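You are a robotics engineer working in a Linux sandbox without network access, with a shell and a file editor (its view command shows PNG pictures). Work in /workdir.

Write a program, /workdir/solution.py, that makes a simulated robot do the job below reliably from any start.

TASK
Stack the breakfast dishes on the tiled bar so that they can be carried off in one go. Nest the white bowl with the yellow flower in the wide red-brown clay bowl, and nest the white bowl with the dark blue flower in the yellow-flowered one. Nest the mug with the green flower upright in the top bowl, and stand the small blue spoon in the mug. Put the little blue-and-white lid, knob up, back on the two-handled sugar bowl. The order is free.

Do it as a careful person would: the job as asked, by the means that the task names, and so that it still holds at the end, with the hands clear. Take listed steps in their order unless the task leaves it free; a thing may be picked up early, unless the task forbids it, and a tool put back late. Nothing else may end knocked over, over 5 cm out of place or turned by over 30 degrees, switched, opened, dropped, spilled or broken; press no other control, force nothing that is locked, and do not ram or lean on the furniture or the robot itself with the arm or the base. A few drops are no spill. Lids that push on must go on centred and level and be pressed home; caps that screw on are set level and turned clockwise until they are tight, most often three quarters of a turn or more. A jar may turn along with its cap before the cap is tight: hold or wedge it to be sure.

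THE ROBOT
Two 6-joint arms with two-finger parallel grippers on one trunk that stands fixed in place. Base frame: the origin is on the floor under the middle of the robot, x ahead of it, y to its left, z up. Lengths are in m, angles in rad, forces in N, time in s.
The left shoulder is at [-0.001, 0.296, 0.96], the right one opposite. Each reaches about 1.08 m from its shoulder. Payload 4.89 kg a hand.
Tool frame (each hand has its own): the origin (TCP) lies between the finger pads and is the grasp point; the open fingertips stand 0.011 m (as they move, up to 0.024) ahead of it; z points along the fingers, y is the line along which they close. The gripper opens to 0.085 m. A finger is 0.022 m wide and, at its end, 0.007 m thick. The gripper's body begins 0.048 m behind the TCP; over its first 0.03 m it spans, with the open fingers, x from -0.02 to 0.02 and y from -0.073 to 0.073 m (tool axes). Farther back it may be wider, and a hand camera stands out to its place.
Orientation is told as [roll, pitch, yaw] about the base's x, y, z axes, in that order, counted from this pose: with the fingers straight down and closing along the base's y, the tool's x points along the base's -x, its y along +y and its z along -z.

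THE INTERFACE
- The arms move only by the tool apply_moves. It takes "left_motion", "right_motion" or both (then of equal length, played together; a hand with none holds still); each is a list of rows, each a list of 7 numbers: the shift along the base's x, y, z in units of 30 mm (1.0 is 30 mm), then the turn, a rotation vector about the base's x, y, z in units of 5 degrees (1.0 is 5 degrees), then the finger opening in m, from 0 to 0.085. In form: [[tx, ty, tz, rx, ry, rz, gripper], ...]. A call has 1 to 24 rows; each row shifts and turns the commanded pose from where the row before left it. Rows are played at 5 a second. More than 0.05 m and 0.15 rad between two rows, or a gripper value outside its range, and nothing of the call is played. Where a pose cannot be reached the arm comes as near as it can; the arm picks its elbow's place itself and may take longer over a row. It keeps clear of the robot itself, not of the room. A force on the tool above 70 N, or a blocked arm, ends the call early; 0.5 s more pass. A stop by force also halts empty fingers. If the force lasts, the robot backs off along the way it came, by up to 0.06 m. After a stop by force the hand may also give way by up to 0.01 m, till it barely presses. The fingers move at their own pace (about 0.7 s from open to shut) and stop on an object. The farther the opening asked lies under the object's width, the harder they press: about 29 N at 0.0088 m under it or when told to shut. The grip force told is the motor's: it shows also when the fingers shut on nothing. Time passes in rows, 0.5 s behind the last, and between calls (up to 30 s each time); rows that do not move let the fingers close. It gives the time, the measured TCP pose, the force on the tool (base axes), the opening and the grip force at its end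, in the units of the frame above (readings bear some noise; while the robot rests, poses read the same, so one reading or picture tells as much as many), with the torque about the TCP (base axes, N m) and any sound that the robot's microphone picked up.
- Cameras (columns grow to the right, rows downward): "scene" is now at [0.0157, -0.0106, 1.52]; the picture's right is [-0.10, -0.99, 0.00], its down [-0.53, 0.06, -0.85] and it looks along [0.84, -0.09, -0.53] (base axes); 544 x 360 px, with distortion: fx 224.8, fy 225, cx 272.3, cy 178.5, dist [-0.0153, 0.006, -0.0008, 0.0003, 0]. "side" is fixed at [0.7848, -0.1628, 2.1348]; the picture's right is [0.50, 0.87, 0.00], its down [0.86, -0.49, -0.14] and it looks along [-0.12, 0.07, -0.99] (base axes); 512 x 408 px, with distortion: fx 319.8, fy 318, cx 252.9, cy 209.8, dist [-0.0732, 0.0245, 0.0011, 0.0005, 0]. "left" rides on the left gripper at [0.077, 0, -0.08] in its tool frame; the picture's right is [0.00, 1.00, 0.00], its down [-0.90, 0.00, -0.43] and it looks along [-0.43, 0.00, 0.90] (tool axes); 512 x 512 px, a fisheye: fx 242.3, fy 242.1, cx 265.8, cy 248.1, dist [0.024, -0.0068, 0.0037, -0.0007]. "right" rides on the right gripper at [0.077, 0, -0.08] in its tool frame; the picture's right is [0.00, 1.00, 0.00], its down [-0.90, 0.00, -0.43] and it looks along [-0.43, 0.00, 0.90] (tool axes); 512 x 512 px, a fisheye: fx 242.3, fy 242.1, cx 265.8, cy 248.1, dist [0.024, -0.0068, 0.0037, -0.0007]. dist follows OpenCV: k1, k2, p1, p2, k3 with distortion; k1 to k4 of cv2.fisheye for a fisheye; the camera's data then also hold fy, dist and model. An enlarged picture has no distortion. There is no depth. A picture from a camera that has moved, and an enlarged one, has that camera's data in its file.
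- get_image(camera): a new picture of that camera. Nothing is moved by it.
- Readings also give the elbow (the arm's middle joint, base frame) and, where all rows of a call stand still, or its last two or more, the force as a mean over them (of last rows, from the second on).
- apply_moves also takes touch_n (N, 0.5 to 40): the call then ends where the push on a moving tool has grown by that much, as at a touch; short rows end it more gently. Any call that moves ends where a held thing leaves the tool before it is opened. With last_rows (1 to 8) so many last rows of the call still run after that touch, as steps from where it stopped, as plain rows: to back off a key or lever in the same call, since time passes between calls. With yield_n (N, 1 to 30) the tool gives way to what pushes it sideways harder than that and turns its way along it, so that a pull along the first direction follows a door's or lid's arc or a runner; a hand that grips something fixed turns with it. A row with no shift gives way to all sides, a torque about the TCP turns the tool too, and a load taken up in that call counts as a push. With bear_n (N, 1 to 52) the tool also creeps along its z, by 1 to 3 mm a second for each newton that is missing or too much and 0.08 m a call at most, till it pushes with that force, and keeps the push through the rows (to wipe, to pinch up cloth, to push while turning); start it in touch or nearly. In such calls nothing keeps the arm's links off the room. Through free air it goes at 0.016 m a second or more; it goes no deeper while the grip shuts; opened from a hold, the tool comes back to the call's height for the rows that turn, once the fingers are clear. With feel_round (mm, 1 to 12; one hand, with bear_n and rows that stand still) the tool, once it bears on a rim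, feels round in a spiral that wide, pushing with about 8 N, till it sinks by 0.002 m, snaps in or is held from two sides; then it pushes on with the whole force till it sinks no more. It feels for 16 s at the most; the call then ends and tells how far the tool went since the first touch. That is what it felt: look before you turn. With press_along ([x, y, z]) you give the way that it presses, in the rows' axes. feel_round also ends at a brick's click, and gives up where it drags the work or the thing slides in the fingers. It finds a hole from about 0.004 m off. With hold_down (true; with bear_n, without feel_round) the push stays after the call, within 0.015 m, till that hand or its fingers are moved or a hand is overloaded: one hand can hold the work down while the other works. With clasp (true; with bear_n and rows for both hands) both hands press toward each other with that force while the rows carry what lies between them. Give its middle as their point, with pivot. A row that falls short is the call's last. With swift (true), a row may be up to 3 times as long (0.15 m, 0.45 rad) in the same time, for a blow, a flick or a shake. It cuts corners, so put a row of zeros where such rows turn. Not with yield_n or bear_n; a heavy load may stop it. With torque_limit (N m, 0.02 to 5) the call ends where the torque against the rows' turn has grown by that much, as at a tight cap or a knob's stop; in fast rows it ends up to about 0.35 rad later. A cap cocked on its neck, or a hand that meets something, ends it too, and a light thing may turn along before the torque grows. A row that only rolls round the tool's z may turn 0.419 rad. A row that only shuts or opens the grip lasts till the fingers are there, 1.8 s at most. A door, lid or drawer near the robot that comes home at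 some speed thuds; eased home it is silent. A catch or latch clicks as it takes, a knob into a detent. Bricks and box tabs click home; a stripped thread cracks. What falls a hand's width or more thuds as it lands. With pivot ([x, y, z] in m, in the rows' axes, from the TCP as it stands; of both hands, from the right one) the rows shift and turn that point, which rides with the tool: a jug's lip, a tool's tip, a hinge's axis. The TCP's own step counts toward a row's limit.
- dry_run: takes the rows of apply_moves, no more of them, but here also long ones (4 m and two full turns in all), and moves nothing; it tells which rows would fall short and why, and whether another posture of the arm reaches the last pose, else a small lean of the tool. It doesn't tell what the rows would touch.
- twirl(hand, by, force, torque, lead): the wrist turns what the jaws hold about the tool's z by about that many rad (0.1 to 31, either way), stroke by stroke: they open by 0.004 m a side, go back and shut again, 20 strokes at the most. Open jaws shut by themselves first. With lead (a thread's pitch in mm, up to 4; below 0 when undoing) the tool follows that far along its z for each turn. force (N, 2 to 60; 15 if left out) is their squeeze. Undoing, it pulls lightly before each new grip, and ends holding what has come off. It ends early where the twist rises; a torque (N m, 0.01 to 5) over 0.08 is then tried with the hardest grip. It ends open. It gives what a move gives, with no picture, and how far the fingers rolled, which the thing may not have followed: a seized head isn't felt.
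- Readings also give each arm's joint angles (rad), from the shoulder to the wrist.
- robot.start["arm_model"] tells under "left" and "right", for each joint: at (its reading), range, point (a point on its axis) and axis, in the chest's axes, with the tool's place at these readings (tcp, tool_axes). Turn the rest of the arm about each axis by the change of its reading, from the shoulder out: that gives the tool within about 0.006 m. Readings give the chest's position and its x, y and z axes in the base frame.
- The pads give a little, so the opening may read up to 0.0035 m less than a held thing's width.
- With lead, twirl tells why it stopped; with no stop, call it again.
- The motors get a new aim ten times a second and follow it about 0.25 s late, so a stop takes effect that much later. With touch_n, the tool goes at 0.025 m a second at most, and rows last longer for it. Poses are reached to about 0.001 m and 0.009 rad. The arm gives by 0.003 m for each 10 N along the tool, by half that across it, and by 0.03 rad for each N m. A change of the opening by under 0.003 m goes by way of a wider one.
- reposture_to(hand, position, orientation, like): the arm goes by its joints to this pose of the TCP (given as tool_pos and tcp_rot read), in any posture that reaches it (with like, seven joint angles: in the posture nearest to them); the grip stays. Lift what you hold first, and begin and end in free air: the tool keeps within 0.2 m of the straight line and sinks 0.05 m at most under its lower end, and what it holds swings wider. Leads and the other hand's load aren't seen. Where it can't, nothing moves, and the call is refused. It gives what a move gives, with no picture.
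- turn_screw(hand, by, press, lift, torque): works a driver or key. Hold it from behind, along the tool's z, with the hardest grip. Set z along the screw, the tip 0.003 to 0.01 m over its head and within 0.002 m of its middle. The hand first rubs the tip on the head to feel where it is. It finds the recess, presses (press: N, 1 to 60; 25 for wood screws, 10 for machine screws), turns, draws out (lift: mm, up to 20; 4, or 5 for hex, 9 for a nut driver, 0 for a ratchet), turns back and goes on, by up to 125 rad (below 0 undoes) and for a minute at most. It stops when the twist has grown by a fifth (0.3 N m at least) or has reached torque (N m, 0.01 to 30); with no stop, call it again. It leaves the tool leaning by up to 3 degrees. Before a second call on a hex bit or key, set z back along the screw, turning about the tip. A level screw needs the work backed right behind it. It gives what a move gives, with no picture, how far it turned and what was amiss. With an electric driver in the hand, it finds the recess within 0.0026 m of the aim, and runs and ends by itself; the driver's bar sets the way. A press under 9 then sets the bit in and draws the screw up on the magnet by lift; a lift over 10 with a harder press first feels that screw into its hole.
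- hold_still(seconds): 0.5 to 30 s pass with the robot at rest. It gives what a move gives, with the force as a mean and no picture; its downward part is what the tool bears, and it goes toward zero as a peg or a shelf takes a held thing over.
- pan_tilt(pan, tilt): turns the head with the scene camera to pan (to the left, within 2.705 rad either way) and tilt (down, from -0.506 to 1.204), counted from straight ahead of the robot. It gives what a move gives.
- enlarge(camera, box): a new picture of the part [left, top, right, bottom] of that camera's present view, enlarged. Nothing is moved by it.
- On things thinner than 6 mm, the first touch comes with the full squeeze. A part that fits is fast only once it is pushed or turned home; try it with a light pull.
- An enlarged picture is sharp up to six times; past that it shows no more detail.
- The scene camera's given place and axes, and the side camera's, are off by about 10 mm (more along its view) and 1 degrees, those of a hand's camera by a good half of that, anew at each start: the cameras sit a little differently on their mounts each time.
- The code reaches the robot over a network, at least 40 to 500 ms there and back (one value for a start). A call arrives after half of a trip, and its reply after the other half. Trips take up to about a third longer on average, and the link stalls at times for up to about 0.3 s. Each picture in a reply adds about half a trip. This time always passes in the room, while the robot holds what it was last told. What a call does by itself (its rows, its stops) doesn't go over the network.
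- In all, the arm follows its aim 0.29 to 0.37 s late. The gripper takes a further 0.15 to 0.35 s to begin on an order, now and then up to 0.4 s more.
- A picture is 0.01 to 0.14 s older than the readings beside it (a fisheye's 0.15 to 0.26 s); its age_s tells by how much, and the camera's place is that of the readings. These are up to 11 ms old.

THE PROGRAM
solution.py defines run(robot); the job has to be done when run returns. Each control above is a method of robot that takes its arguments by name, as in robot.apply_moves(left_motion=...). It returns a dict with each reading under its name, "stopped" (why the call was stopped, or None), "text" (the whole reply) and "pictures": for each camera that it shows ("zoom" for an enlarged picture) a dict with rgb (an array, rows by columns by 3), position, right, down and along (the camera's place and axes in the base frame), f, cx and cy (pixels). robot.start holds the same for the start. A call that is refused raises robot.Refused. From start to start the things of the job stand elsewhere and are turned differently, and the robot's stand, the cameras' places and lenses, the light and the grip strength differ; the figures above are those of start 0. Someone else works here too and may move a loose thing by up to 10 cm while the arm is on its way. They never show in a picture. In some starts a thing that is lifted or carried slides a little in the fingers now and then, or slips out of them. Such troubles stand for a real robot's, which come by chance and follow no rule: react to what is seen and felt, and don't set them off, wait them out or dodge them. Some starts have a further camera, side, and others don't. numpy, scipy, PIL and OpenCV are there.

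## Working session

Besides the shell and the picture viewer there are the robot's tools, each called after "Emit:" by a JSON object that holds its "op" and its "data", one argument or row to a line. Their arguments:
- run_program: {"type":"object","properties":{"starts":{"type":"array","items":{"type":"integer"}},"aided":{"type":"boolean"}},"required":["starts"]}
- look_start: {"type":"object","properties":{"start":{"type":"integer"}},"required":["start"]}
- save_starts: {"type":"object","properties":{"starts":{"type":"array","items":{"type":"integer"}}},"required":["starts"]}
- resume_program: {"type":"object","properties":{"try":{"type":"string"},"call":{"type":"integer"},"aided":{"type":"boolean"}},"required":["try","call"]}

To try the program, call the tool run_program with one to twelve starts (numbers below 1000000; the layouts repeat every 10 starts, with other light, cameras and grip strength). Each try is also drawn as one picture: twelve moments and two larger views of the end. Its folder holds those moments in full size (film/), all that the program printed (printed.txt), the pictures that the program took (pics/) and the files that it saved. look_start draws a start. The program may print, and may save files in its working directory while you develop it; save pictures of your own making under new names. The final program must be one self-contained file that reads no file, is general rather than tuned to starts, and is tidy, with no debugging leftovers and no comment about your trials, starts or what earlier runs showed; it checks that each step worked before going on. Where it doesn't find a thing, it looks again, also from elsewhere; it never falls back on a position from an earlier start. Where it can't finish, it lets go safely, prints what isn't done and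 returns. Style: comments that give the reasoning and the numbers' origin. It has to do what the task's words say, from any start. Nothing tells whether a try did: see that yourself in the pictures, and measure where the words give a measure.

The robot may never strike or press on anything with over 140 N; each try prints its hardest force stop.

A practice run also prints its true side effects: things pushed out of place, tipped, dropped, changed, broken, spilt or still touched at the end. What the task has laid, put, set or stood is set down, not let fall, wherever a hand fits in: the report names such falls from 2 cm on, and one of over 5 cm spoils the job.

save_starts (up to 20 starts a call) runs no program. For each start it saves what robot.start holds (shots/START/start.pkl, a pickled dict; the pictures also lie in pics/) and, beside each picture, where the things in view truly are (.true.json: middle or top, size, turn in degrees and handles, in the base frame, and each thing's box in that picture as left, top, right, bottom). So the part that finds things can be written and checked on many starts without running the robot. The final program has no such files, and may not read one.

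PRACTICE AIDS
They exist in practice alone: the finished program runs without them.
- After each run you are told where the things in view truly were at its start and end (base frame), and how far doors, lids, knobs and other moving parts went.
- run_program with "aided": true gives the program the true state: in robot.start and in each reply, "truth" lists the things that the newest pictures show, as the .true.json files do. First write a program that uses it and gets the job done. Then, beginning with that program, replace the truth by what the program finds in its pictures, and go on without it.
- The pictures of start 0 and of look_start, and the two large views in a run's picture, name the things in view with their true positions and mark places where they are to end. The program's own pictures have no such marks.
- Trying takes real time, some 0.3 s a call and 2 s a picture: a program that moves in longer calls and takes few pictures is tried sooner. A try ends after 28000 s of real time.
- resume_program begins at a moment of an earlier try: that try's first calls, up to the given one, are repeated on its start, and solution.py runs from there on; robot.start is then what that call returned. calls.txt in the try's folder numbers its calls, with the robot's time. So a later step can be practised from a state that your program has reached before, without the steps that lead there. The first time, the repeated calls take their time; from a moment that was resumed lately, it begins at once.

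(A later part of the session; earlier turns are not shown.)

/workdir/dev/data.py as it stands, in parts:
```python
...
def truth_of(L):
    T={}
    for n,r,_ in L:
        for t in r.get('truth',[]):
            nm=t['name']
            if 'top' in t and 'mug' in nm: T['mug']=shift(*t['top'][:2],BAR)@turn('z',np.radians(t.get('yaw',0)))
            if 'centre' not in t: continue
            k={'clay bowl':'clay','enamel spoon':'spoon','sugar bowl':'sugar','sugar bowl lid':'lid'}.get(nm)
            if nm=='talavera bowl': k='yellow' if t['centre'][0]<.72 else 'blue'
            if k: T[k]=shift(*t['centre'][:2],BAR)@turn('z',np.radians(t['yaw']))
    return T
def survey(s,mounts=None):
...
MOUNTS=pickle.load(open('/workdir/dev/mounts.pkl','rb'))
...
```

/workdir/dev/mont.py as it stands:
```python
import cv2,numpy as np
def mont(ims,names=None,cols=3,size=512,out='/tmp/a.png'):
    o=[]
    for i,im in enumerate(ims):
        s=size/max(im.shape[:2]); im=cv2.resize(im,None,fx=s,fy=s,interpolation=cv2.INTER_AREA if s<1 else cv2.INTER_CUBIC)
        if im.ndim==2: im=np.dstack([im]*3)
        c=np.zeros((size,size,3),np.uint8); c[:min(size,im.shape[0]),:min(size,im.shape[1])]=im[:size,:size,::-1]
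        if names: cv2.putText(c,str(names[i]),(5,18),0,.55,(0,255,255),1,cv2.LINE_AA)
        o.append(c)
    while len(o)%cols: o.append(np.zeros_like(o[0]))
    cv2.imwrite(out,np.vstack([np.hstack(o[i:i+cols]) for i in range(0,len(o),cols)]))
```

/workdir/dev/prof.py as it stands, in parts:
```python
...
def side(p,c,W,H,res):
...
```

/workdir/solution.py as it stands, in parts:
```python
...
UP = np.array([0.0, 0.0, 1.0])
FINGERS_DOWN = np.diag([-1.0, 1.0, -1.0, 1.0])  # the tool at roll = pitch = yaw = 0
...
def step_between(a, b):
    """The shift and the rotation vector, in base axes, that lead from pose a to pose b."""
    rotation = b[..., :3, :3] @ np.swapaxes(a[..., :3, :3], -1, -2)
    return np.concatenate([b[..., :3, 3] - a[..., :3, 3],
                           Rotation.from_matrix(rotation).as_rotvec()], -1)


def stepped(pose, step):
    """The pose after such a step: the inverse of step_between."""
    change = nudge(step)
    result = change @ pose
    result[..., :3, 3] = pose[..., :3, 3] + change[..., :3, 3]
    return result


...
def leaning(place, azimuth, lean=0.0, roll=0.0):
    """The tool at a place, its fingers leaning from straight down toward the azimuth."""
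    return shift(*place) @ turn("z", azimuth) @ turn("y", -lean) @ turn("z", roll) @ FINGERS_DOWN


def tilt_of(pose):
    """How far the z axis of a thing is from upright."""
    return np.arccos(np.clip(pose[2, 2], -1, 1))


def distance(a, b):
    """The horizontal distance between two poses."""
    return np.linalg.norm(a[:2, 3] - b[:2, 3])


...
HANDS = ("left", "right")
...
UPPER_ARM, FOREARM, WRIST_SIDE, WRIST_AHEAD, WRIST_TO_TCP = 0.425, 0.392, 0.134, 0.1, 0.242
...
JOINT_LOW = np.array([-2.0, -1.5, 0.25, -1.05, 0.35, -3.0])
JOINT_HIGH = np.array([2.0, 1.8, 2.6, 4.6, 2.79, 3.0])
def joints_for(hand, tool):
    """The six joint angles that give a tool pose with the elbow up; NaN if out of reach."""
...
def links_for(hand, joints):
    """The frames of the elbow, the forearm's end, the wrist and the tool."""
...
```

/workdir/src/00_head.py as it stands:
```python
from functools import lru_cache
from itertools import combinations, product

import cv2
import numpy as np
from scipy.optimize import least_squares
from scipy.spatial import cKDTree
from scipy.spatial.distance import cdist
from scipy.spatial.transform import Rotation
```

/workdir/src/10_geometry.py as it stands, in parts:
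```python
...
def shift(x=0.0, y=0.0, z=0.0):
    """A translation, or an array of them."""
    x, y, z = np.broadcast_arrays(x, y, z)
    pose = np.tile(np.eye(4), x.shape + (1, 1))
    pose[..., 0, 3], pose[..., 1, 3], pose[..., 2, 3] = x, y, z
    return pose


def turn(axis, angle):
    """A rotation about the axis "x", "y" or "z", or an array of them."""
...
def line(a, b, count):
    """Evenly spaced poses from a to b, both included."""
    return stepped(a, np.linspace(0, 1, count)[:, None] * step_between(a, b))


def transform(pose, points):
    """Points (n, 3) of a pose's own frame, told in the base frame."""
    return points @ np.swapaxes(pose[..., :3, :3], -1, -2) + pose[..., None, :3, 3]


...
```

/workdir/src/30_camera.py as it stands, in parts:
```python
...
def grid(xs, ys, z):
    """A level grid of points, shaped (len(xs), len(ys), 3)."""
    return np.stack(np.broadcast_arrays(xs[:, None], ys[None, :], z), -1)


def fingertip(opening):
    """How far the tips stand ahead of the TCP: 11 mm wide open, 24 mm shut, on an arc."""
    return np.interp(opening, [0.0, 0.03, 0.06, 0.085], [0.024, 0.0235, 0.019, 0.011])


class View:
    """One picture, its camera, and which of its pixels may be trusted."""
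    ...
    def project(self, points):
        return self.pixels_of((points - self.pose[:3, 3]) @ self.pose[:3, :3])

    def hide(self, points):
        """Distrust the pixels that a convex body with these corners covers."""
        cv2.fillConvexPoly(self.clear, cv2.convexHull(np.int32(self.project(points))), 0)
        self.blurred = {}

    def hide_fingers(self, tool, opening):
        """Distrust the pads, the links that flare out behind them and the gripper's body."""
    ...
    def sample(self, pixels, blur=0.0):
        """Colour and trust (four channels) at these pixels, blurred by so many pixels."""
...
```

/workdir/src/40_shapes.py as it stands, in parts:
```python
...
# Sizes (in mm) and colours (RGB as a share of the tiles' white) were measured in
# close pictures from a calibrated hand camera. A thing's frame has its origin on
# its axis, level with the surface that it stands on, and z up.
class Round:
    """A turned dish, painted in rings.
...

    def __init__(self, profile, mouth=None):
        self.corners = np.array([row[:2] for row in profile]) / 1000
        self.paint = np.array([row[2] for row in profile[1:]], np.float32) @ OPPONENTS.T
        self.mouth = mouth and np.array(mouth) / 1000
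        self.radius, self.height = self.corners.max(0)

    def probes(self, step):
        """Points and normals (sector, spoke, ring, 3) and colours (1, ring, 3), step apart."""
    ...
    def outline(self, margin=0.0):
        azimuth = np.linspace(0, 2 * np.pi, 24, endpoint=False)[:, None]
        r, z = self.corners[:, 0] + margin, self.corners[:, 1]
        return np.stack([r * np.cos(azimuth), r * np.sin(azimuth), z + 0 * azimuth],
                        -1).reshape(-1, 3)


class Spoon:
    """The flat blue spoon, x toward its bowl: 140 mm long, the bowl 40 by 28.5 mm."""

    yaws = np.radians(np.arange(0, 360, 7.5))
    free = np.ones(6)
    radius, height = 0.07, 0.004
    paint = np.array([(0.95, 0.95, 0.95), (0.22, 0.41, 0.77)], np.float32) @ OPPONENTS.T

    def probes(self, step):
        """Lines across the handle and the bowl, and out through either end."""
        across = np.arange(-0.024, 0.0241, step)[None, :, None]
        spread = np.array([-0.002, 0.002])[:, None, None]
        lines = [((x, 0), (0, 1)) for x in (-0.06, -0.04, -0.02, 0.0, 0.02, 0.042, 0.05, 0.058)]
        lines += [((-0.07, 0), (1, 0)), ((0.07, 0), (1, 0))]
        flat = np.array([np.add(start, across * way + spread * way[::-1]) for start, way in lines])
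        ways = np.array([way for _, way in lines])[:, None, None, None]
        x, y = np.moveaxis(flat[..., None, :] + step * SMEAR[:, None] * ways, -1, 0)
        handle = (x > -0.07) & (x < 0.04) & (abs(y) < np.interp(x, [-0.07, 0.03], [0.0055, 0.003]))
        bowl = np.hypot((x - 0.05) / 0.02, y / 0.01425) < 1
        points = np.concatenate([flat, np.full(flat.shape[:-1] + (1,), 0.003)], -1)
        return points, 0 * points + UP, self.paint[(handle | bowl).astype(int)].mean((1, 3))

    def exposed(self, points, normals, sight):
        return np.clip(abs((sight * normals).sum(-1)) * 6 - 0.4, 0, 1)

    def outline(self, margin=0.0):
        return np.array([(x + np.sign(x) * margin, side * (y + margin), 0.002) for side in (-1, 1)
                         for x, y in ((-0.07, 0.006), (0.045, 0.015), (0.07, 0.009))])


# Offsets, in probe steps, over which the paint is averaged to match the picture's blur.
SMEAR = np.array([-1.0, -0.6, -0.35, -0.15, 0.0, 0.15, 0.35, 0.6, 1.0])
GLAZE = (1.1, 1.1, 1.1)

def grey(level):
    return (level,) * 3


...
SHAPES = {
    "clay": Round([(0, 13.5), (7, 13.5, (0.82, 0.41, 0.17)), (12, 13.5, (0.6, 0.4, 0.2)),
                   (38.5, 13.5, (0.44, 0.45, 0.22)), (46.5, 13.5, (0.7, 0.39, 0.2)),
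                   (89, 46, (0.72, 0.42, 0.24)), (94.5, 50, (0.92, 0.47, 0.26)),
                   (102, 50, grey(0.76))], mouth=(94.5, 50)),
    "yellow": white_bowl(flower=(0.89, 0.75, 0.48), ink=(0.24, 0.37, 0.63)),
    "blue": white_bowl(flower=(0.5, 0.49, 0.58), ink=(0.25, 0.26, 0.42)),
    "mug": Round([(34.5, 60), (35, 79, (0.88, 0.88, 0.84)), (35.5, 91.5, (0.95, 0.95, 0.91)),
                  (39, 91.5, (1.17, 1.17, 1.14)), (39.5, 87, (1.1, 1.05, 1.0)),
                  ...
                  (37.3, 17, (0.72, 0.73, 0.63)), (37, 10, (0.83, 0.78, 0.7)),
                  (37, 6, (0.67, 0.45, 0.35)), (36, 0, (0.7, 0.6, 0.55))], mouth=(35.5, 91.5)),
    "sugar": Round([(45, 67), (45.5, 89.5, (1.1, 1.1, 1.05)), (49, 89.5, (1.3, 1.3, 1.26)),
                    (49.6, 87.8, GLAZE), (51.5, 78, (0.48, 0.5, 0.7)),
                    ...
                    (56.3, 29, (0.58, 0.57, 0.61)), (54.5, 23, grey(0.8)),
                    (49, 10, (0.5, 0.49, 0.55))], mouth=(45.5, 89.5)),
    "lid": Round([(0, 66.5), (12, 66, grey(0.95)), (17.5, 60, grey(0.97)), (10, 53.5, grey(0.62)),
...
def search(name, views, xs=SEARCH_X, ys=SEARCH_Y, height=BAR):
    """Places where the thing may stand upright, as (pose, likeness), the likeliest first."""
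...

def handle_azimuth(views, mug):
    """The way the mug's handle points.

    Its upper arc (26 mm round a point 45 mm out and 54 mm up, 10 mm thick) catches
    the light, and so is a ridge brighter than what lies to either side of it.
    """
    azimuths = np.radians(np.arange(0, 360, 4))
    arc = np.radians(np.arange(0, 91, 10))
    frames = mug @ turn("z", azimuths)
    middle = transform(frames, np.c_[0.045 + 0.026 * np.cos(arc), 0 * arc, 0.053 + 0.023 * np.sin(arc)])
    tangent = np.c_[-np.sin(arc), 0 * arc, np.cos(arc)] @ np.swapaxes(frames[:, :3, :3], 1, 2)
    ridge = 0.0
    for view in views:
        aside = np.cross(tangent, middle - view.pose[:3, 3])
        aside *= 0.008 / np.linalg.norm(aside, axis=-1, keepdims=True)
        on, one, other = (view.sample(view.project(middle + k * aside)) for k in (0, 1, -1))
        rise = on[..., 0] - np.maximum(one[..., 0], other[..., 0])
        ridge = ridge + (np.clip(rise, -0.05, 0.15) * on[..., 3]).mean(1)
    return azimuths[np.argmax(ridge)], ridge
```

View /tmp/a.png

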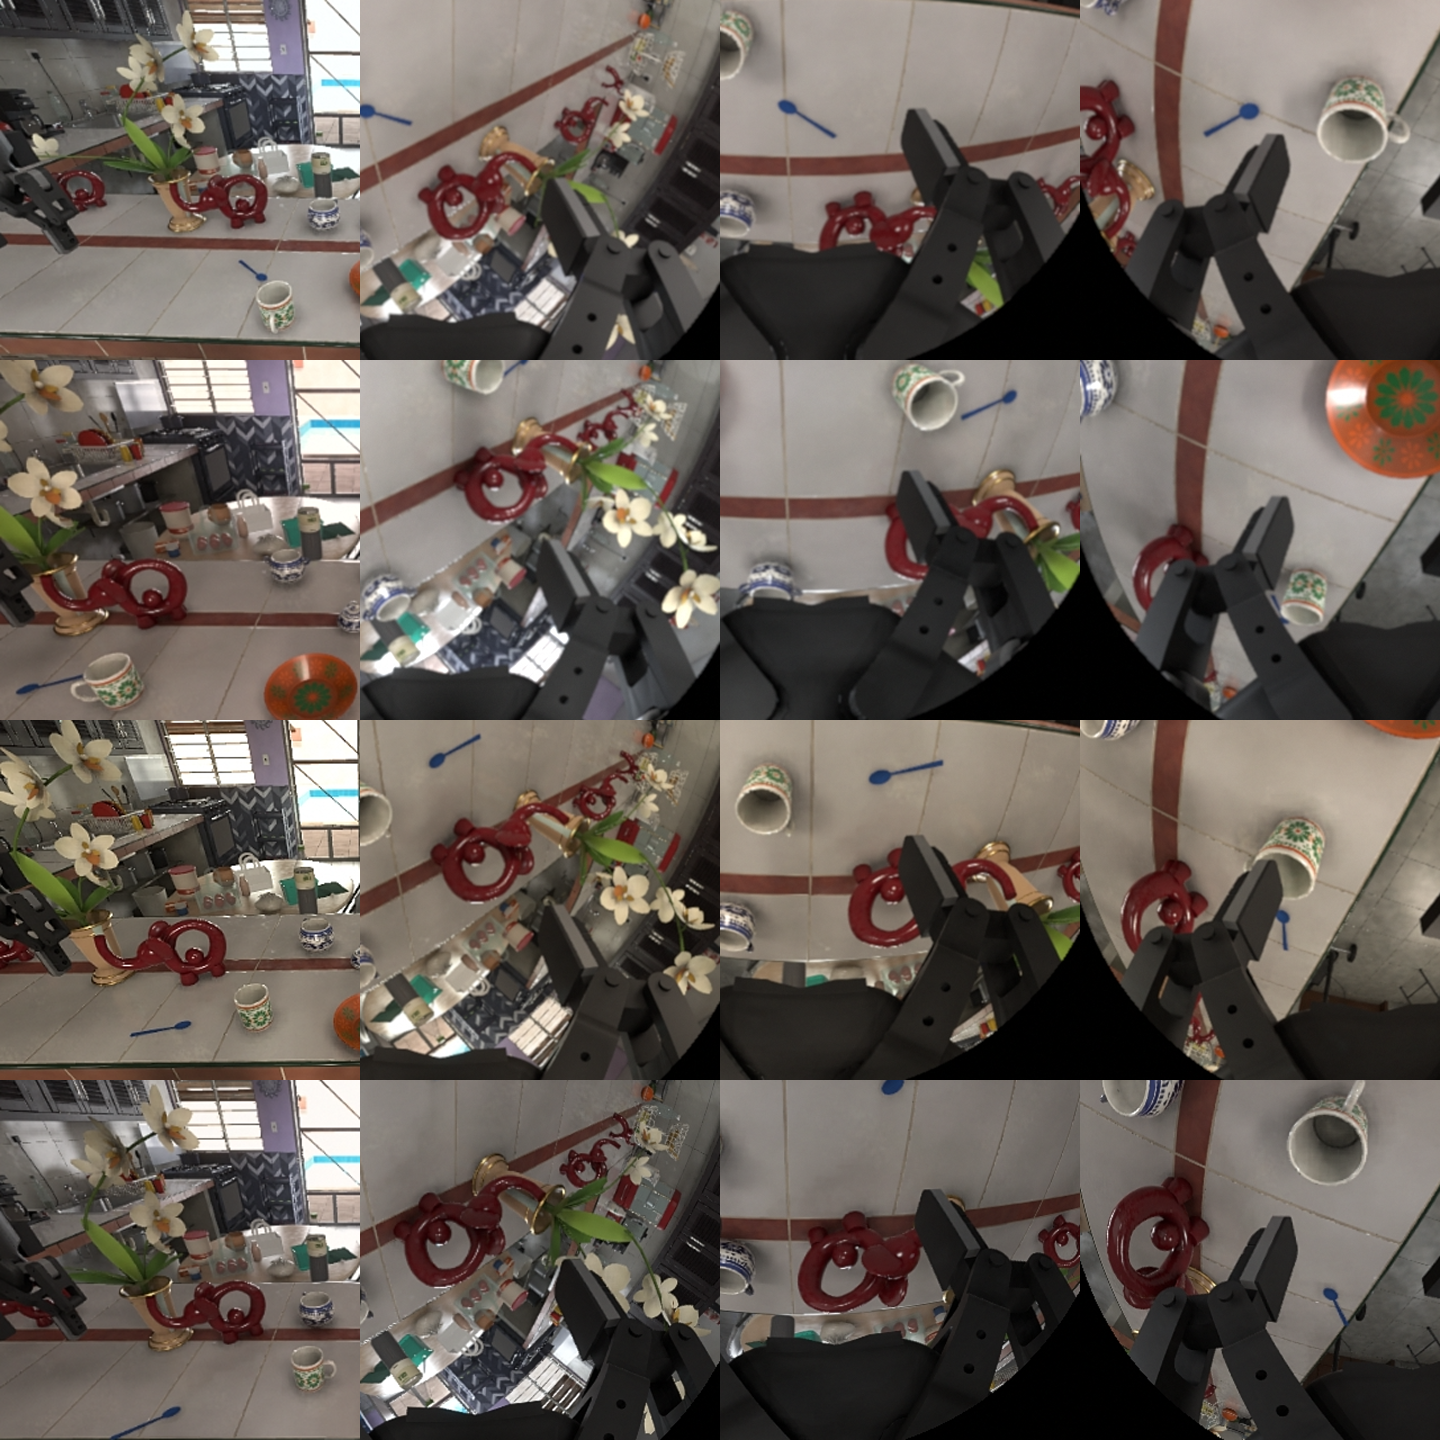

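```bash
cd /workdir/dev; cat > t2.py <<'E'
from data import *
np.set_printoptions(precision=3,suppress=True)
def hull(views,test,zs):
    xs,ys=np.arange(*SEARCH_X,.01),np.arange(*SEARCH_Y,.01)
    P=np.concatenate([grid(xs,ys,z) for z in zs])
    yes=no=0
    for v in views:
        m=cv2.morphologyEx(np.uint8(test(*np.moveaxis(cv2.GaussianBlur(v.colour,(0,0),.7),-1,0))),cv2.MORPH_CLOSE,np.ones((5,5)))
        m=cv2.dilate(m,np.ones((3,3)))
        px=v.project(P); c=cv2.remap(v.clear,px,None,0); m=cv2.remap(m,px,None,0)
        yes=yes+c*m; no=no+c*(1-m)
    return P[(yes>=2)&(no<=yes//4)]
red=lambda L,a,b:(a>.85*L+.03)&(b>-.55*a)
green=lambda L,a,b:(a<-.02)&(b<-.45*L-.04)
ims=[]
E={20:(.92,.503),24:(.722,.553),29:(.726,.453),26:(.811,.503)}
for s in range(20,30):
    V,T=survey(s,MOUNTS[s]); vs=[v for k,v in V.items() if k!='s1']
    R=hull(vs,red,(.98,1.,1.02,1.04)); G=hull(vs,green,(1.17,1.19,1.21,1.23))
    im=np.zeros((340,440,3),np.uint8)+30
    px=lambda x,y:(int((1.-y)*400),int((1.15-x)*400))
    for g in np.arange(.1,1.2,.1): cv2.line(im,px(g,-.1),px(g,1.1),(90,90,90)); cv2.line(im,px(.3,g),px(1.15,g),(90,90,90)); cv2.putText(im,f'{g:.1f}',px(g,-.04),0,.35,(255,255,255)); cv2.putText(im,f'{g:.1f}',px(.31,g),0,.35,(255,255,255))
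    for p in G: cv2.circle(im,px(*p[:2]),2,(0,255,0),-1)
    for p in R: cv2.circle(im,px(*p[:2]),1,(255,0,0),-1)
    for k in('spoon','mug','sugar'): cv2.circle(im,px(*T[k][:2,3]),12,(255,255,255))
    if s in E: cv2.polylines(im,[np.int32([px(*p[:2]) for p in transform(shift(*E[s])@turn('z',np.radians(-66)),np.array([[.158,.058,0],[.158,-.058,0],[-.158,-.058,0],[-.158,.058,0]]))])],1,(255,255,0))
    ims.append(im); print(s,len(R),np.median(R,0),(R[:,1]<.1).sum(),len(G),np.median(G,0))
for k in('s0','l1'):
    v=V[k]; im=v.rgb.copy(); c=np.moveaxis(v.colour,-1,0); im[red(*c)]=(255,0,255); im[green(*c)]=(0,255,255); ims.append(im)
mont(ims,cols=4,size=400)
E
python t2.py
```

```text
20 629 [0.95 0.51 1.02] 0 0 [nan nan nan]
21 1104 [0.88 0.51 1.02] 0 539 [0.88 0.71 1.21]
22 1173 [0.76 0.68 1.  ] 0 382 [0.72 0.81 1.21]
23 1078 [0.84 0.47 1.02] 0 1074 [0.89 0.74 1.19]
24 1366 [0.76 0.61 1.  ] 0 640 [0.75 0.79 1.21]
25 1024 [0.86 0.47 1.02] 0 659 [0.9  0.72 1.21]
26 822 [0.85 0.51 1.02] 0 740 [0.87 0.76 1.21]
27 936 [0.8  0.58 1.  ] 0 710 [0.79 0.77 1.21]
28 765 [0.75 0.49 1.  ] 0 616 [0.8  0.8  1.19]
29 951 [0.75 0.45 1.02] 0 827 [0.76 0.67 1.19]
numpy/_core/fromnumeric.py:3860: RuntimeWarning: Mean of empty slice.
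  return _methods._mean(a, axis=axis, dtype=dtype,
numpy/_core/_methods.py:136: RuntimeWarning: invalid value encountered in divide
  ret = um.true_divide(
```

View /tmp/a.png

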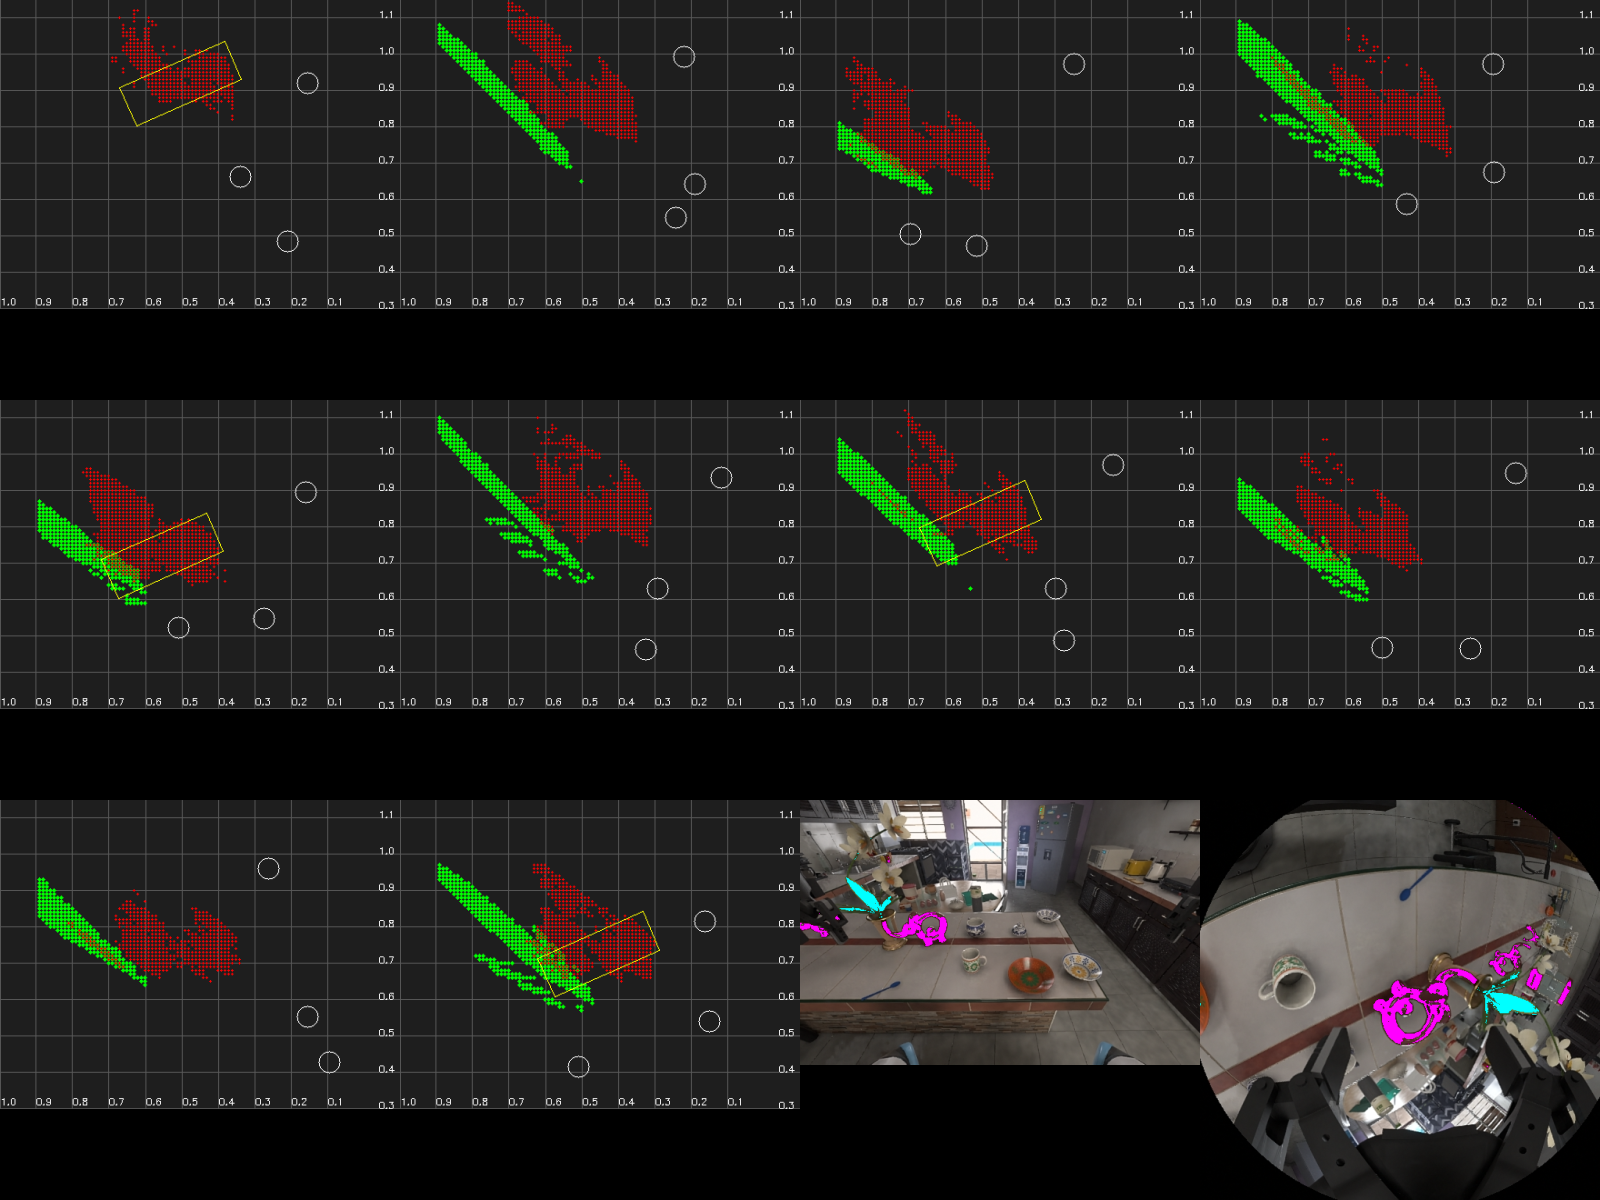

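```bash
cd /workdir && python - <<'E'
s=open('src/40_shapes.py').read()
s=s.replace('''    def __init__(self, profile, mouth=None):
''','''    def __init__(self, profile, mouth=None, handles=0):
''').replace('''        self.radius, self.height = self.corners.max(0)
''','''        self.radius, self.height = self.corners.max(0)
        self.reach = max(self.radius, handles / 1000)
''').replace('''

class Spoon:''','''
    def bounds(self):
        """Points on a cylinder that holds the dish, handles and all."""
        azimuth = np.linspace(0, 2 * np.pi, 12, endpoint=False)
        return np.array([(self.reach * np.cos(a), self.reach * np.sin(a), z)
                         for a in azimuth for z in (0, self.height)])


class Spoon:''').replace('''

# Offsets, in probe''','''
    bounds = outline


# Offsets, in probe''')
s=s.replace('''Round([(34.5, 60), (35, 79, (0.88, 0.88, 0.84)), (35.5, 91.5, (0.95, 0.95, 0.91)),''','''Round([(18, 4), (29, 4, grey(0.35)), (32, 5, grey(0.22)), (33, 30, grey(0.52)),
                  (34, 60, (0.72, 0.72, 0.68)), (35.5, 91.5, (0.92, 0.92, 0.88)),''')
s=s.replace('(36, 0, (0.7, 0.6, 0.55))], mouth=(35.5, 91.5))','(36, 0, (0.7, 0.6, 0.55))],\n                 mouth=(35.5, 91.5), handles=77)').replace('mouth=(45.5, 89.5))','mouth=(45.5, 89.5), handles=82)')
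a=s.index('def handle_azimuth')
s=s[:a]+'''AZIMUTHS = np.radians(np.arange(0, 360, 10))


def handle_evidence(view, mug):
    """For each of the AZIMUTHS, how much it looks as if the mug's handle pointed there.

    The handle's upper arc (26 by 23 mm round a point 45 mm out and 53 mm up) catches
    the light: a ridge brighter than what lies 8 mm to either side of it.
    """
    arc = np.radians(np.arange(0, 91, 10))
    frames = mug @ turn("z", (AZIMUTHS[:, None] + np.radians([-3.3, 0, 3.3])).ravel())
    cos, sin, zero = np.cos(arc), np.sin(arc), 0 * arc
    middle = transform(frames, np.c_[0.045 + 0.026 * cos, zero, 0.053 + 0.023 * sin])
    tangent = np.c_[-sin, zero, cos] @ np.swapaxes(frames[:, :3, :3], 1, 2)
    aside = np.cross(tangent, middle - view.pose[:3, 3])
    aside *= 0.008 / np.linalg.norm(aside, axis=-1, keepdims=True)
    on, one, other = (view.sample(view.project(middle + k * aside)) for k in (0, 1, -1))
    rise = np.clip(on[..., 0] - np.maximum(one[..., 0], other[..., 0]), -0.05, 0.15)
    return (rise * on[..., 3]).mean(1).reshape(-1, 3).max(1)


def coloured_space(views, has_colour, heights):
    """Points in the air that have a certain colour from (nearly) every side."""
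    xs, ys = np.arange(*SEARCH_X, 0.01), np.arange(SEARCH_Y[0], SEARCH_Y[1] + 0.1, 0.01)
    points = np.concatenate([grid(xs, ys, z) for z in heights])
    yes = no = 0
    for view in views:
        mask = has_colour(*np.moveaxis(cv2.GaussianBlur(view.colour, (0, 0), 0.7), -1, 0))
        mask = cv2.erode(cv2.dilate(np.uint8(mask), np.ones((7, 7))), np.ones((5, 5)))  # glints
        pixels = view.project(points)
        mask, clear = (cv2.remap(m, pixels, None, cv2.INTER_NEAREST) for m in (mask, view.clear))
        yes, no = yes + clear * mask, no + clear * (1 - mask)
    return points[(yes >= 2) & (no <= yes // 4)]


def find_ornaments(views):
    """The elephant and the vase, and the orchid's leaves and flowers, as two lists of posts.

    A post is an upright cylinder: x, y, radius, bottom, top.
    """
    red = coloured_space(views, lambda light, r, b: (r > 0.85 * light + 0.03) & (b > -0.55 * r),
                         BAR + np.array([0.04, 0.06, 0.08, 0.1]))
    green = coloured_space(views, lambda light, r, b: (r < -0.02) & (b < -0.45 * light - 0.04),
                           BAR + np.array([0.23, 0.25, 0.27]))
    # The elephant, a deeper red than the bar's stripe, is 0.2 m tall.
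    cells = np.unique(np.round(red[:, :2] / 0.03), axis=0) * 0.03
    solid, leafy = [(x, y, 0.022, BAR, BAR + 0.205) for x, y in cells], []
    if len(green) > 10:
        # The leaves spring from the vase. The spray of flowers arches over to the right.
        x, y, _ = np.median(green, axis=0)
        solid.append((x, y, 0.085, BAR, BAR + 0.23))
        leafy = [(x, y, 0.15, BAR + 0.23, BAR + 0.55), (x, y - 0.2, 0.11, BAR + 0.47, BAR + 0.65)]
    return solid, leafy


'''
open('src/40_shapes.py','w').write(s)
E
cat > src/50_room.py <<'E'
# ---------------------------------------------------------------------------
# Keeping clear of things
# ---------------------------------------------------------------------------

MAST = (0.0, 0.0, 0.09, BAR, 1.7)  # the post that carries the robot's head


def body_balls(hand, joints, opening):
    """Balls (x, y, z, radius) that cover the two fingers, and those that cover the rest."""
    elbow, end, wrist, tool = links_for(hand, joints)
    gap, tip = opening / 2, fingertip(opening)
    fingers = [(0, side * (gap + out), tip - back, radius) for side in (-1, 1)
               for out, back, radius in ((0.003, 0.009, 0.011), (0.006, 0.03, 0.014))]
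    hand_balls = np.array(
        fingers
        + [(0, side * (gap + 0.01), tip - 0.055, 0.02) for side in (-1, 1)]  # finger links
        + [(0, side * 0.048, -0.075, 0.026) for side in (-1, 1)]
        + [(0, 0, -z, 0.044) for z in (0.085, 0.13, 0.18)] + [(0, 0, -WRIST_TO_TCP, 0.06)]
        + [(0.082, 0, -0.097, 0.024), (0.055, 0, -0.11, 0.022), (-0.035, 0, -0.08, 0.024)])  # camera
    forearm = [elbow + t * (end - elbow) for t in (0, 0.3, 0.55, 0.8, 1)]
    centres = np.concatenate([transform(tool, hand_balls[:, :3]),
                              np.stack([f[..., :3, 3] for f in forearm + [wrist]], -2)], -2)
    radii = np.r_[hand_balls[:, 3], 0.07, 0.05, 0.05, 0.05, 0.06, 0.06]
    balls = np.concatenate([centres, 0 * centres[..., :1] + radii[:, None]], -1)
    return balls[..., :len(fingers), :], balls[..., len(fingers):, :]


def gap_between(balls, posts):
    """The least gap between any of the balls (..., n, 4) and any of the posts."""
    gap = np.full(balls.shape[:-2], 0.2)
    x, y, z, size = np.moveaxis(balls, -1, 0)
    for post_x, post_y, radius, bottom, top in posts:
        out, over = np.hypot(x - post_x, y - post_y) - radius, np.maximum(z - top, bottom - z)
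        away = np.where((out > 0) & (over > 0), np.hypot(out, over), np.maximum(out, over))
        gap = np.minimum(gap, (away - size).min(-1))
    return gap


def post_round(name, pose):
    points = transform(pose, SHAPES[name].bounds())
    middle = points[:, :2].mean(0)
    return (*middle, np.linalg.norm(points[:, :2] - middle, axis=1).max(), BAR, points[:, 2].max())


class Room:
    """What one arm has to keep clear of. Only the fingers may come near the `handled` posts."""

    def __init__(self, hand, posts, handled, leaves):
        self.hand, self.posts, self.handled, self.leaves = hand, posts, handled, leaves

    def judge(self, tools, opening, load=None):
        """For each tool pose: the joints' least margin, the least gap, and a cost of both."""
        joints = joints_for(self.hand, tools)
        margins = np.nan_to_num(np.minimum(joints - JOINT_LOW, JOINT_HIGH - joints), nan=-1)
        joints = np.nan_to_num(joints)
        fingers, rest = body_balls(self.hand, joints, opening)
        gap = np.min([gap_between(fingers, self.posts), gap_between(rest, self.posts + self.handled),
                      (rest[..., 2] - rest[..., 3]).min(-1) - BAR + 0.005], axis=0)
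        if load is not None:
            points = transform(tools, load)
            balls = np.concatenate([points, 0 * points[..., :1]], -1)
            gap = np.minimum(gap, gap_between(balls, self.posts + self.handled))
        # The orchid's bounds are generous, so they only add to the cost.
        cost = ((0.06 / (np.maximum(margins, 0) + 0.06)).sum(-1) + 0.2 * (joints[..., 4] - 1.57) ** 2
                + 0.015 / np.maximum(gap, 0.002)
                + 40 * np.maximum(0.02 - gap_between(rest, self.leaves), 0))
        return margins.min(-1), gap, cost

    def cost(self, tools, opening):
        """The mean cost of each set of poses (last axis but two); infinite if one won't do."""
        margin, gap, cost = self.judge(tools, opening)
        return np.where((margin > 0) & (gap > 0.004), cost, np.inf).mean(-1)

    def route(self, start, goal, opening, load=None, level=False):
        """A clear path of tool poses (up, across and down), or None.

        The way across follows the joints' own interpolation, which never winds a joint
        past its stop; with `level` the load is kept from tilting on the way.
        """
        ends = np.array([start, goal])
        first, last = joints_for(self.hand, ends)
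        if np.isnan(first + last).any():
            return None
        t = np.linspace(0, 1, 41)
        across = links_for(self.hand, first + t[:, None] * (last - first))[3]
        if level:
            upward = np.outer(1 - t, start[2, :3]) + np.outer(t, goal[2, :3])  # in tool axes
            upward = np.einsum("nij,nj->ni", across[:, :3, :3], upward)
            axis = np.cross(upward, UP)
            size = np.linalg.norm(axis, axis=1, keepdims=True) + 1e-9
            across = stepped(across, np.c_[0 * axis, axis / size * np.arctan2(size, upward[:, 2:])])
        straight = np.outer(1 - t, start[:3, 3]) + np.outer(t, goal[:3, 3])
        needed = min(0.008, self.judge(ends, opening, load)[1].min() - 0.002)
        best, least = None, np.inf
        for rise, ramp, curve in product((0, 0.03, 0.07, 0.12, 0.2), (0, 10), (0, 1)):
            middle = across.copy()
            middle[:, :3, 3] += (1 - curve) * (straight - middle[:, :3, 3])
            middle[:, 2, 3] = ends[:, 2, 3].max() + rise
            middle = middle[ramp:len(middle) - ramp]
            path = np.concatenate([line(start, middle[0], 10), middle, line(middle[-1], goal, 10)])
            margin, gap, cost = self.judge(path, opening, load)
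            jump = abs(np.diff(joints_for(self.hand, path), axis=0)).max()
            length = np.linalg.norm(np.diff(path[:, :3, 3], axis=0), axis=1).sum()
            total = cost.mean() + 0.3 * cost.max() + length + 3 * rise
            if margin.min() > -0.04 and gap.min() > needed and jump < 0.5 and total < least:
                best, least = path, total
        return best


# ---------------------------------------------------------------------------
# How each thing is held, and where it belongs
# ---------------------------------------------------------------------------

class Handling(NamedTuple):
    holds: list      # (tool pose in the thing's frame, its cost); round things take any azimuth
    opening: float   # of the fingers on the way in
    widths: tuple    # range of the opening read with the thing held
    release: float   # opening that lets it go
    seat: np.ndarray  # its pose in the frame of what it belongs in


def bowl_handling(depth, seat):
    # The fingers lie along the wall, which slopes by 44 degrees, and pinch the rim. Between
    # nested walls there is little more room than the outer finger needs, hence the small
    # depth and the narrow release.
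    holds = [(leaning((-0.0795, 0, 0.056), 0, np.radians(44), roll) @ shift(z=depth - 0.024), 0)
             for roll in (-np.pi / 2, np.pi / 2)]
    return Handling(holds, 0.036, (0.003, 0.009), 0.0105, shift(z=seat))


HANDLING = {
    "yellow": bowl_handling(depth=0.018, seat=0.014),
    "blue": bowl_handling(depth=0.016, seat=0.0165),
    # The wall is pinched 25 mm deep. Leaning along the wall adds reach but spoils the fit.
    "mug": Handling([(leaning((0.037, 0, 0.0915), np.pi / 2, np.radians(lean), roll),
                      abs(lean) / 40) for lean in (-26, -13, 0, 13, 26) for roll in (0, np.pi)],
                    0.032, (0.003, 0.012), 0.026, shift(z=0.016)),
    # The knob, 36 mm wide at 60 mm up, lies between the pads' ends, clear of the dome.
    "lid": Handling([(leaning((0, 0, 0.061), 0, np.radians(lean)) @ shift(x=-0.004, z=-0.018),
                      abs(lean - 35) / 60) for lean in (15, 35, 50, 62)],
                    0.06, (0.028, 0.04), 0.056, shift(z=0.084)),
    # The handle is taken 18 mm from its end with the fingertips on the bar and the camera
    # toward the spoon's bowl. It goes into the mug bowl first, leaning by 25 degrees with its
    # tip 20 mm off the axis: nearly as it will come to rest.
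    "spoon": Handling([(leaning((-0.052, 0, 0), np.pi + np.radians(skew), -np.radians(lean))
                        @ shift(x=0.011 * np.sign(lean), z=-0.0235), abs(lean) / 60 + abs(skew) / 12)
                       for lean in (-15, 0, 15, 28) for skew in (-12, -6, 0, 6, 12)],
                      0.026, (0.006, 0.016), 0.03,
                      shift(x=0.02, z=0.005) @ turn("y", np.radians(65)) @ shift(x=-0.07)),
}


E
cat > src/60_robot.py <<'E'
# ---------------------------------------------------------------------------
# Talking to the robot
# ---------------------------------------------------------------------------

class Setback(Exception):
    """A step did not go as planned; the job takes stock and tries again."""


class Arms:
    """Moves the hands and takes their pictures."""

    def __init__(self, robot):
        self.robot, self.reply = robot, robot.start
        self.opening = {hand: min(self.width(hand), 0.085) for hand in HANDS}
        self.mount = {hand: np.eye(4) for hand in HANDS}

    def pose(self, hand):
        pose = shift(*self.reply[hand + "_tool_pos"])
        pose[:3, :3] = Rotation.from_euler("xyz", self.reply[hand + "_tcp_rot"]).as_matrix()
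        return pose @ FINGERS_DOWN

    def width(self, hand):
        return max(self.reply[hand + "_grip_width"], 0.0)

    def play(self, hand, steps, **options):
        rows = [[*map(float, step[:3] / 0.03), *map(float, np.degrees(step[3:]) / 5),
                 float(self.opening[hand])] for step in steps]
        self.reply = self.robot.apply_moves(**{hand + "_motion": rows}, **options)
        return self.reply["stopped"]

    def follow(self, hand, path, stride, touch=None):
        """Run along a path, stride metres (or three times as many radians) to the row.

        Tells whether a touch of that many newtons ended it; any other stop is a setback.
        """
        steps = step_between(path[:-1], path[1:])
        rows = np.maximum(np.linalg.norm(steps[:, :3], axis=1),
                          np.linalg.norm(steps[:, 3:], axis=1) / 3) / stride
        rows = np.r_[0, np.cumsum(rows + 1e-9)]
        at = np.interp(np.linspace(0, rows[-1], int(np.ceil(rows[-1])) + 1)[1:], rows,
                       np.arange(len(path)))
        index = np.minimum(at.astype(int), len(steps) - 1)
        poses = stepped(path[index], (at - index)[:, None] * steps[index])
        for part in np.array_split(poses, int(np.ceil(len(poses) / 22))):
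            # Two still rows let the arm, 0.35 s late, come to rest before a picture.
            part = np.concatenate([[self.pose(hand)], part, part[-1:], part[-1:]])
            stop = self.play(hand, step_between(part[:-1], part[1:]),
                             **({"touch_n": touch} if touch else {}))
            if stop and touch and "as much as was asked" in stop:
                return True
            if stop:
                raise Setback(f"the {hand} hand was stopped: {stop}")
            if np.linalg.norm(step_between(self.pose(hand), part[-1])[:3]) > 0.009:
                raise Setback(f"the {hand} hand fell short of its path")
        return False

    def slide(self, hand, goal, stride=0.012, touch=None):
        """Move in a straight line."""
        return self.follow(hand, np.array([self.pose(hand), goal]), stride, touch)

    def trim(self, hand, goal):
        """Long moves end a millimetre or two off, short ones exactly: mend what is left."""
        for _ in range(3):
            miss = step_between(self.pose(hand), goal)
            if np.linalg.norm(miss[:3]) < 0.0005 and np.linalg.norm(miss[3:]) < 0.006:
                break
            self.slide(hand, goal, 0.005)

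    def fingers(self, hand, opening):
        self.opening[hand] = opening
        self.play(hand, np.zeros((3, 6)))

    def view(self, hand, shot):
        picture, tool, width = shot
        view = View(picture, self.mount[hand])
        view.hide_fingers(tool, width)
        return view

    def shoot(self, hand):
        picture = self.robot.get_image(camera=hand)["pictures"][hand]
        return picture, self.pose(hand), self.width(hand)

    def look(self, hand):
        return self.view(hand, self.shoot(hand))

    def look_from_head(self, pan):
        self.reply = self.robot.pan_tilt(pan=pan, tilt=0.55)
        return View(self.robot.get_image(camera="scene")["pictures"]["scene"])


E
cat > src/70_job.py <<'E'
# ---------------------------------------------------------------------------
# The job
# ---------------------------------------------------------------------------

STEPS = [("yellow", "clay"), ("blue", "yellow"), ("lid", "sugar"), ("mug", "blue"), ("spoon", "mug")]
WORDS = {"clay": "clay bowl", "yellow": "yellow-flowered bowl", "blue": "blue-flowered bowl",
         "mug": "mug", "spoon": "spoon", "lid": "lid", "sugar": "sugar bowl"}
# The likeness from which a match is believed: between that of the thing and of its surroundings.
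CONVINCING = {"clay": 0.45, "yellow": 0.42, "blue": 0.42, "mug": 0.38, "sugar": 0.4, "lid": 0.34,
              "spoon": 0.55}

PARKED = {"left": leaning((0.3, 0.42, 1.3), 0), "right": leaning((0.3, -0.42, 1.3), 0)}
# Views that cover the bar from well above the dishes. Calibration needs them to differ
# both in turn and in lean. The left hand's fourth one shows the ornaments from the side.
SURVEY = {
    "left": [leaning((0.42, 0.33, 1.28), 0), leaning((0.55, 0.1, 1.22), 0, 0, -1.9),
             leaning((0.72, 0.05, 1.22), -0.2, 0.4), leaning((0.68, 0.1, 1.25), 1.57, 0.75, -1.57),
             leaning((0.6, 0.03, 1.17), 0, -0.3), leaning((0.5, 0.1, 1.2), 0, 0, 2.0)],
    "right": [leaning((0.55, -0.2, 1.22), 0, 0, 1.9), leaning((0.76, -0.2, 1.22), 0, 0.35),
              leaning((0.6, -0.15, 1.17), 0, -0.3), leaning((0.6, -0.2, 1.2), -1.0, -0.3),
              leaning((0.5, -0.2, 1.2), 0, 0, -2.0)],
}


def raised(pose, height):
    return shift(z=height) @ pose


class Job:
    def __init__(self, robot):
        self.arms = Arms(robot)
        self.at = {}       # where each resting thing was last seen
        self.inside = {}   # what each stacked thing rests in
        self.held = None   # (hand, name)
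        self.grip = None   # the held thing's pose in the tool's frame
        self.taken_from = None
        self.handle = np.zeros(len(AZIMUTHS))  # evidence for the mug's handle, in the mug's frame
        self.ornaments, self.leaves = [], []

    # -- Getting about --------------------------------------------------------

    def stack_of(self, name):
        """The thing, and all that is nested with it."""
        def bottom(thing):
            return bottom(self.inside[thing]) if thing in self.inside else thing
        return [thing for thing in self.at if bottom(thing) == bottom(name)]

    def room(self, hand, handled=None, without=None):
        """The obstacles for one hand, with the other arm parked."""
        other = HANDS[1 - HANDS.index(hand)]
        idle = np.concatenate(body_balls(other, joints_for(other, PARKED[other]), 0.085))
        posts = self.ornaments + [MAST] + [(x, y, r, z - r, z + r) for x, y, z, r in idle]
        near = self.stack_of(handled) if handled else []
        things = {name: post_round(name, pose) for name, pose in self.at.items() if name != without}
        return Room(hand, posts + [post for name, post in things.items() if name not in near],
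                    [post for name, post in things.items() if name in near], self.leaves)

    def travel(self, hand, goal):
        """Go to a pose by a clear route, with whatever the hand holds."""
        load, level, opening = None, False, max(self.arms.opening[hand], self.arms.width(hand))
        if self.held and self.held[0] == hand:
            load, level = transform(self.grip, SHAPES[self.held[1]].bounds()), self.held[1] != "spoon"
        path = self.room(hand).route(self.arms.pose(hand), goal, opening, load, level)
        if path is None:
            raise Setback(f"the {hand} hand has no clear way")
        self.arms.follow(hand, path, 0.038 if load is None else 0.026)

    def park(self, hand):
        if np.linalg.norm(step_between(self.arms.pose(hand), PARKED[hand])) > 0.03:
            self.travel(hand, PARKED[hand])

    def work_with(self, hand):
        self.park(HANDS[1 - HANDS.index(hand)])

    # -- Finding things -------------------------------------------------------

    def survey(self):
        """Calibrate both hand cameras, and find the dishes and the ornaments."""
        arms, start = self.arms, self.arms.robot.start
        shots = {hand: [(start["pictures"][hand], arms.pose(hand), arms.width(hand))] for hand in HANDS}
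        # Nothing is known yet of what stands on the bar, so keep above all that may.
        self.ornaments = [(0.7, 0.0, 1.0, BAR, BAR + 0.14)]
        self.park("right")
        views = []
        for hand in HANDS:
            for pose in SURVEY[hand]:
                self.travel(hand, pose)
                shots[hand].append(arms.shoot(hand))
            if hand == "left":
                self.park(hand)
                head = arms.look_from_head(pan=0.3)
            arms.mount[hand], error = calibrate([arms.view(hand, shot) for shot in shots[hand]])
            views += [arms.view(hand, shot) for shot in shots[hand]]
        self.ornaments, self.leaves = find_ornaments(views + [head])
        for name in SHAPES:
            found = search(name, views[1:5] + views[6:7] + views[8:10])
            if found and found[0][1] > 0.8 * CONVINCING[name]:
                self.at[name] = found[0][0]
        if "mug" in self.at:
            self.handle = sum(handle_evidence(view, self.at["mug"]) for view in views[:7])

    def sight(self, name, view):
        """Bring a resting thing's pose up to date from one view. Tells whether it showed."""
        was = self.at[name]
        on_bar = name not in self.inside and tilt_of(was) < 0.01
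        spread = [0.006, 0.006, 0, 0, 0, 0.1] if on_bar else [0.006, 0.006, 0.002, 0.04, 0.04, 0.1]
        pose, like = refine(name, [view], was, spread * SHAPES[name].free, tries=150)
        # Someone may have moved it by up to 0.1 m.
        x, y, z = was[:3, 3]
        for other, other_like in search(name, [view], (x - 0.13, x + 0.13), (y - 0.13, y + 0.13), z):
            if other_like > like + 0.08:
                pose, like = other, other_like
        if like < CONVINCING[name]:
            return False
        if distance(pose, was) > 0.012:
            print(f"The {WORDS[name]} has moved by {100 * distance(pose, was):.0f} cm.")
            for thing in self.stack_of(name):
                self.at[thing] = shift(*(pose - was)[:2, 3]) @ self.at[thing]
            if name == "mug":
                self.handle = 0 * self.handle
        self.at[name] = pose
        if name == "mug":
            self.handle = self.handle + handle_evidence(view, pose)
        return True

    def check_grip(self, view):
        """See how the held thing sits between the fingers now, and hide it from the view."""
        hand, name = self.held
        tool = self.arms.pose(hand)
        # The pads fix it across the jaws; it may slide along them and swing between them.
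        pose, like = refine(name, [view], tool @ self.grip, [0.004, 0.0015, 0.004, 0.05, 0.1, 0.03],
                            pivot=tool @ shift(z=0.018), tries=400)
        if like < CONVINCING[name]:
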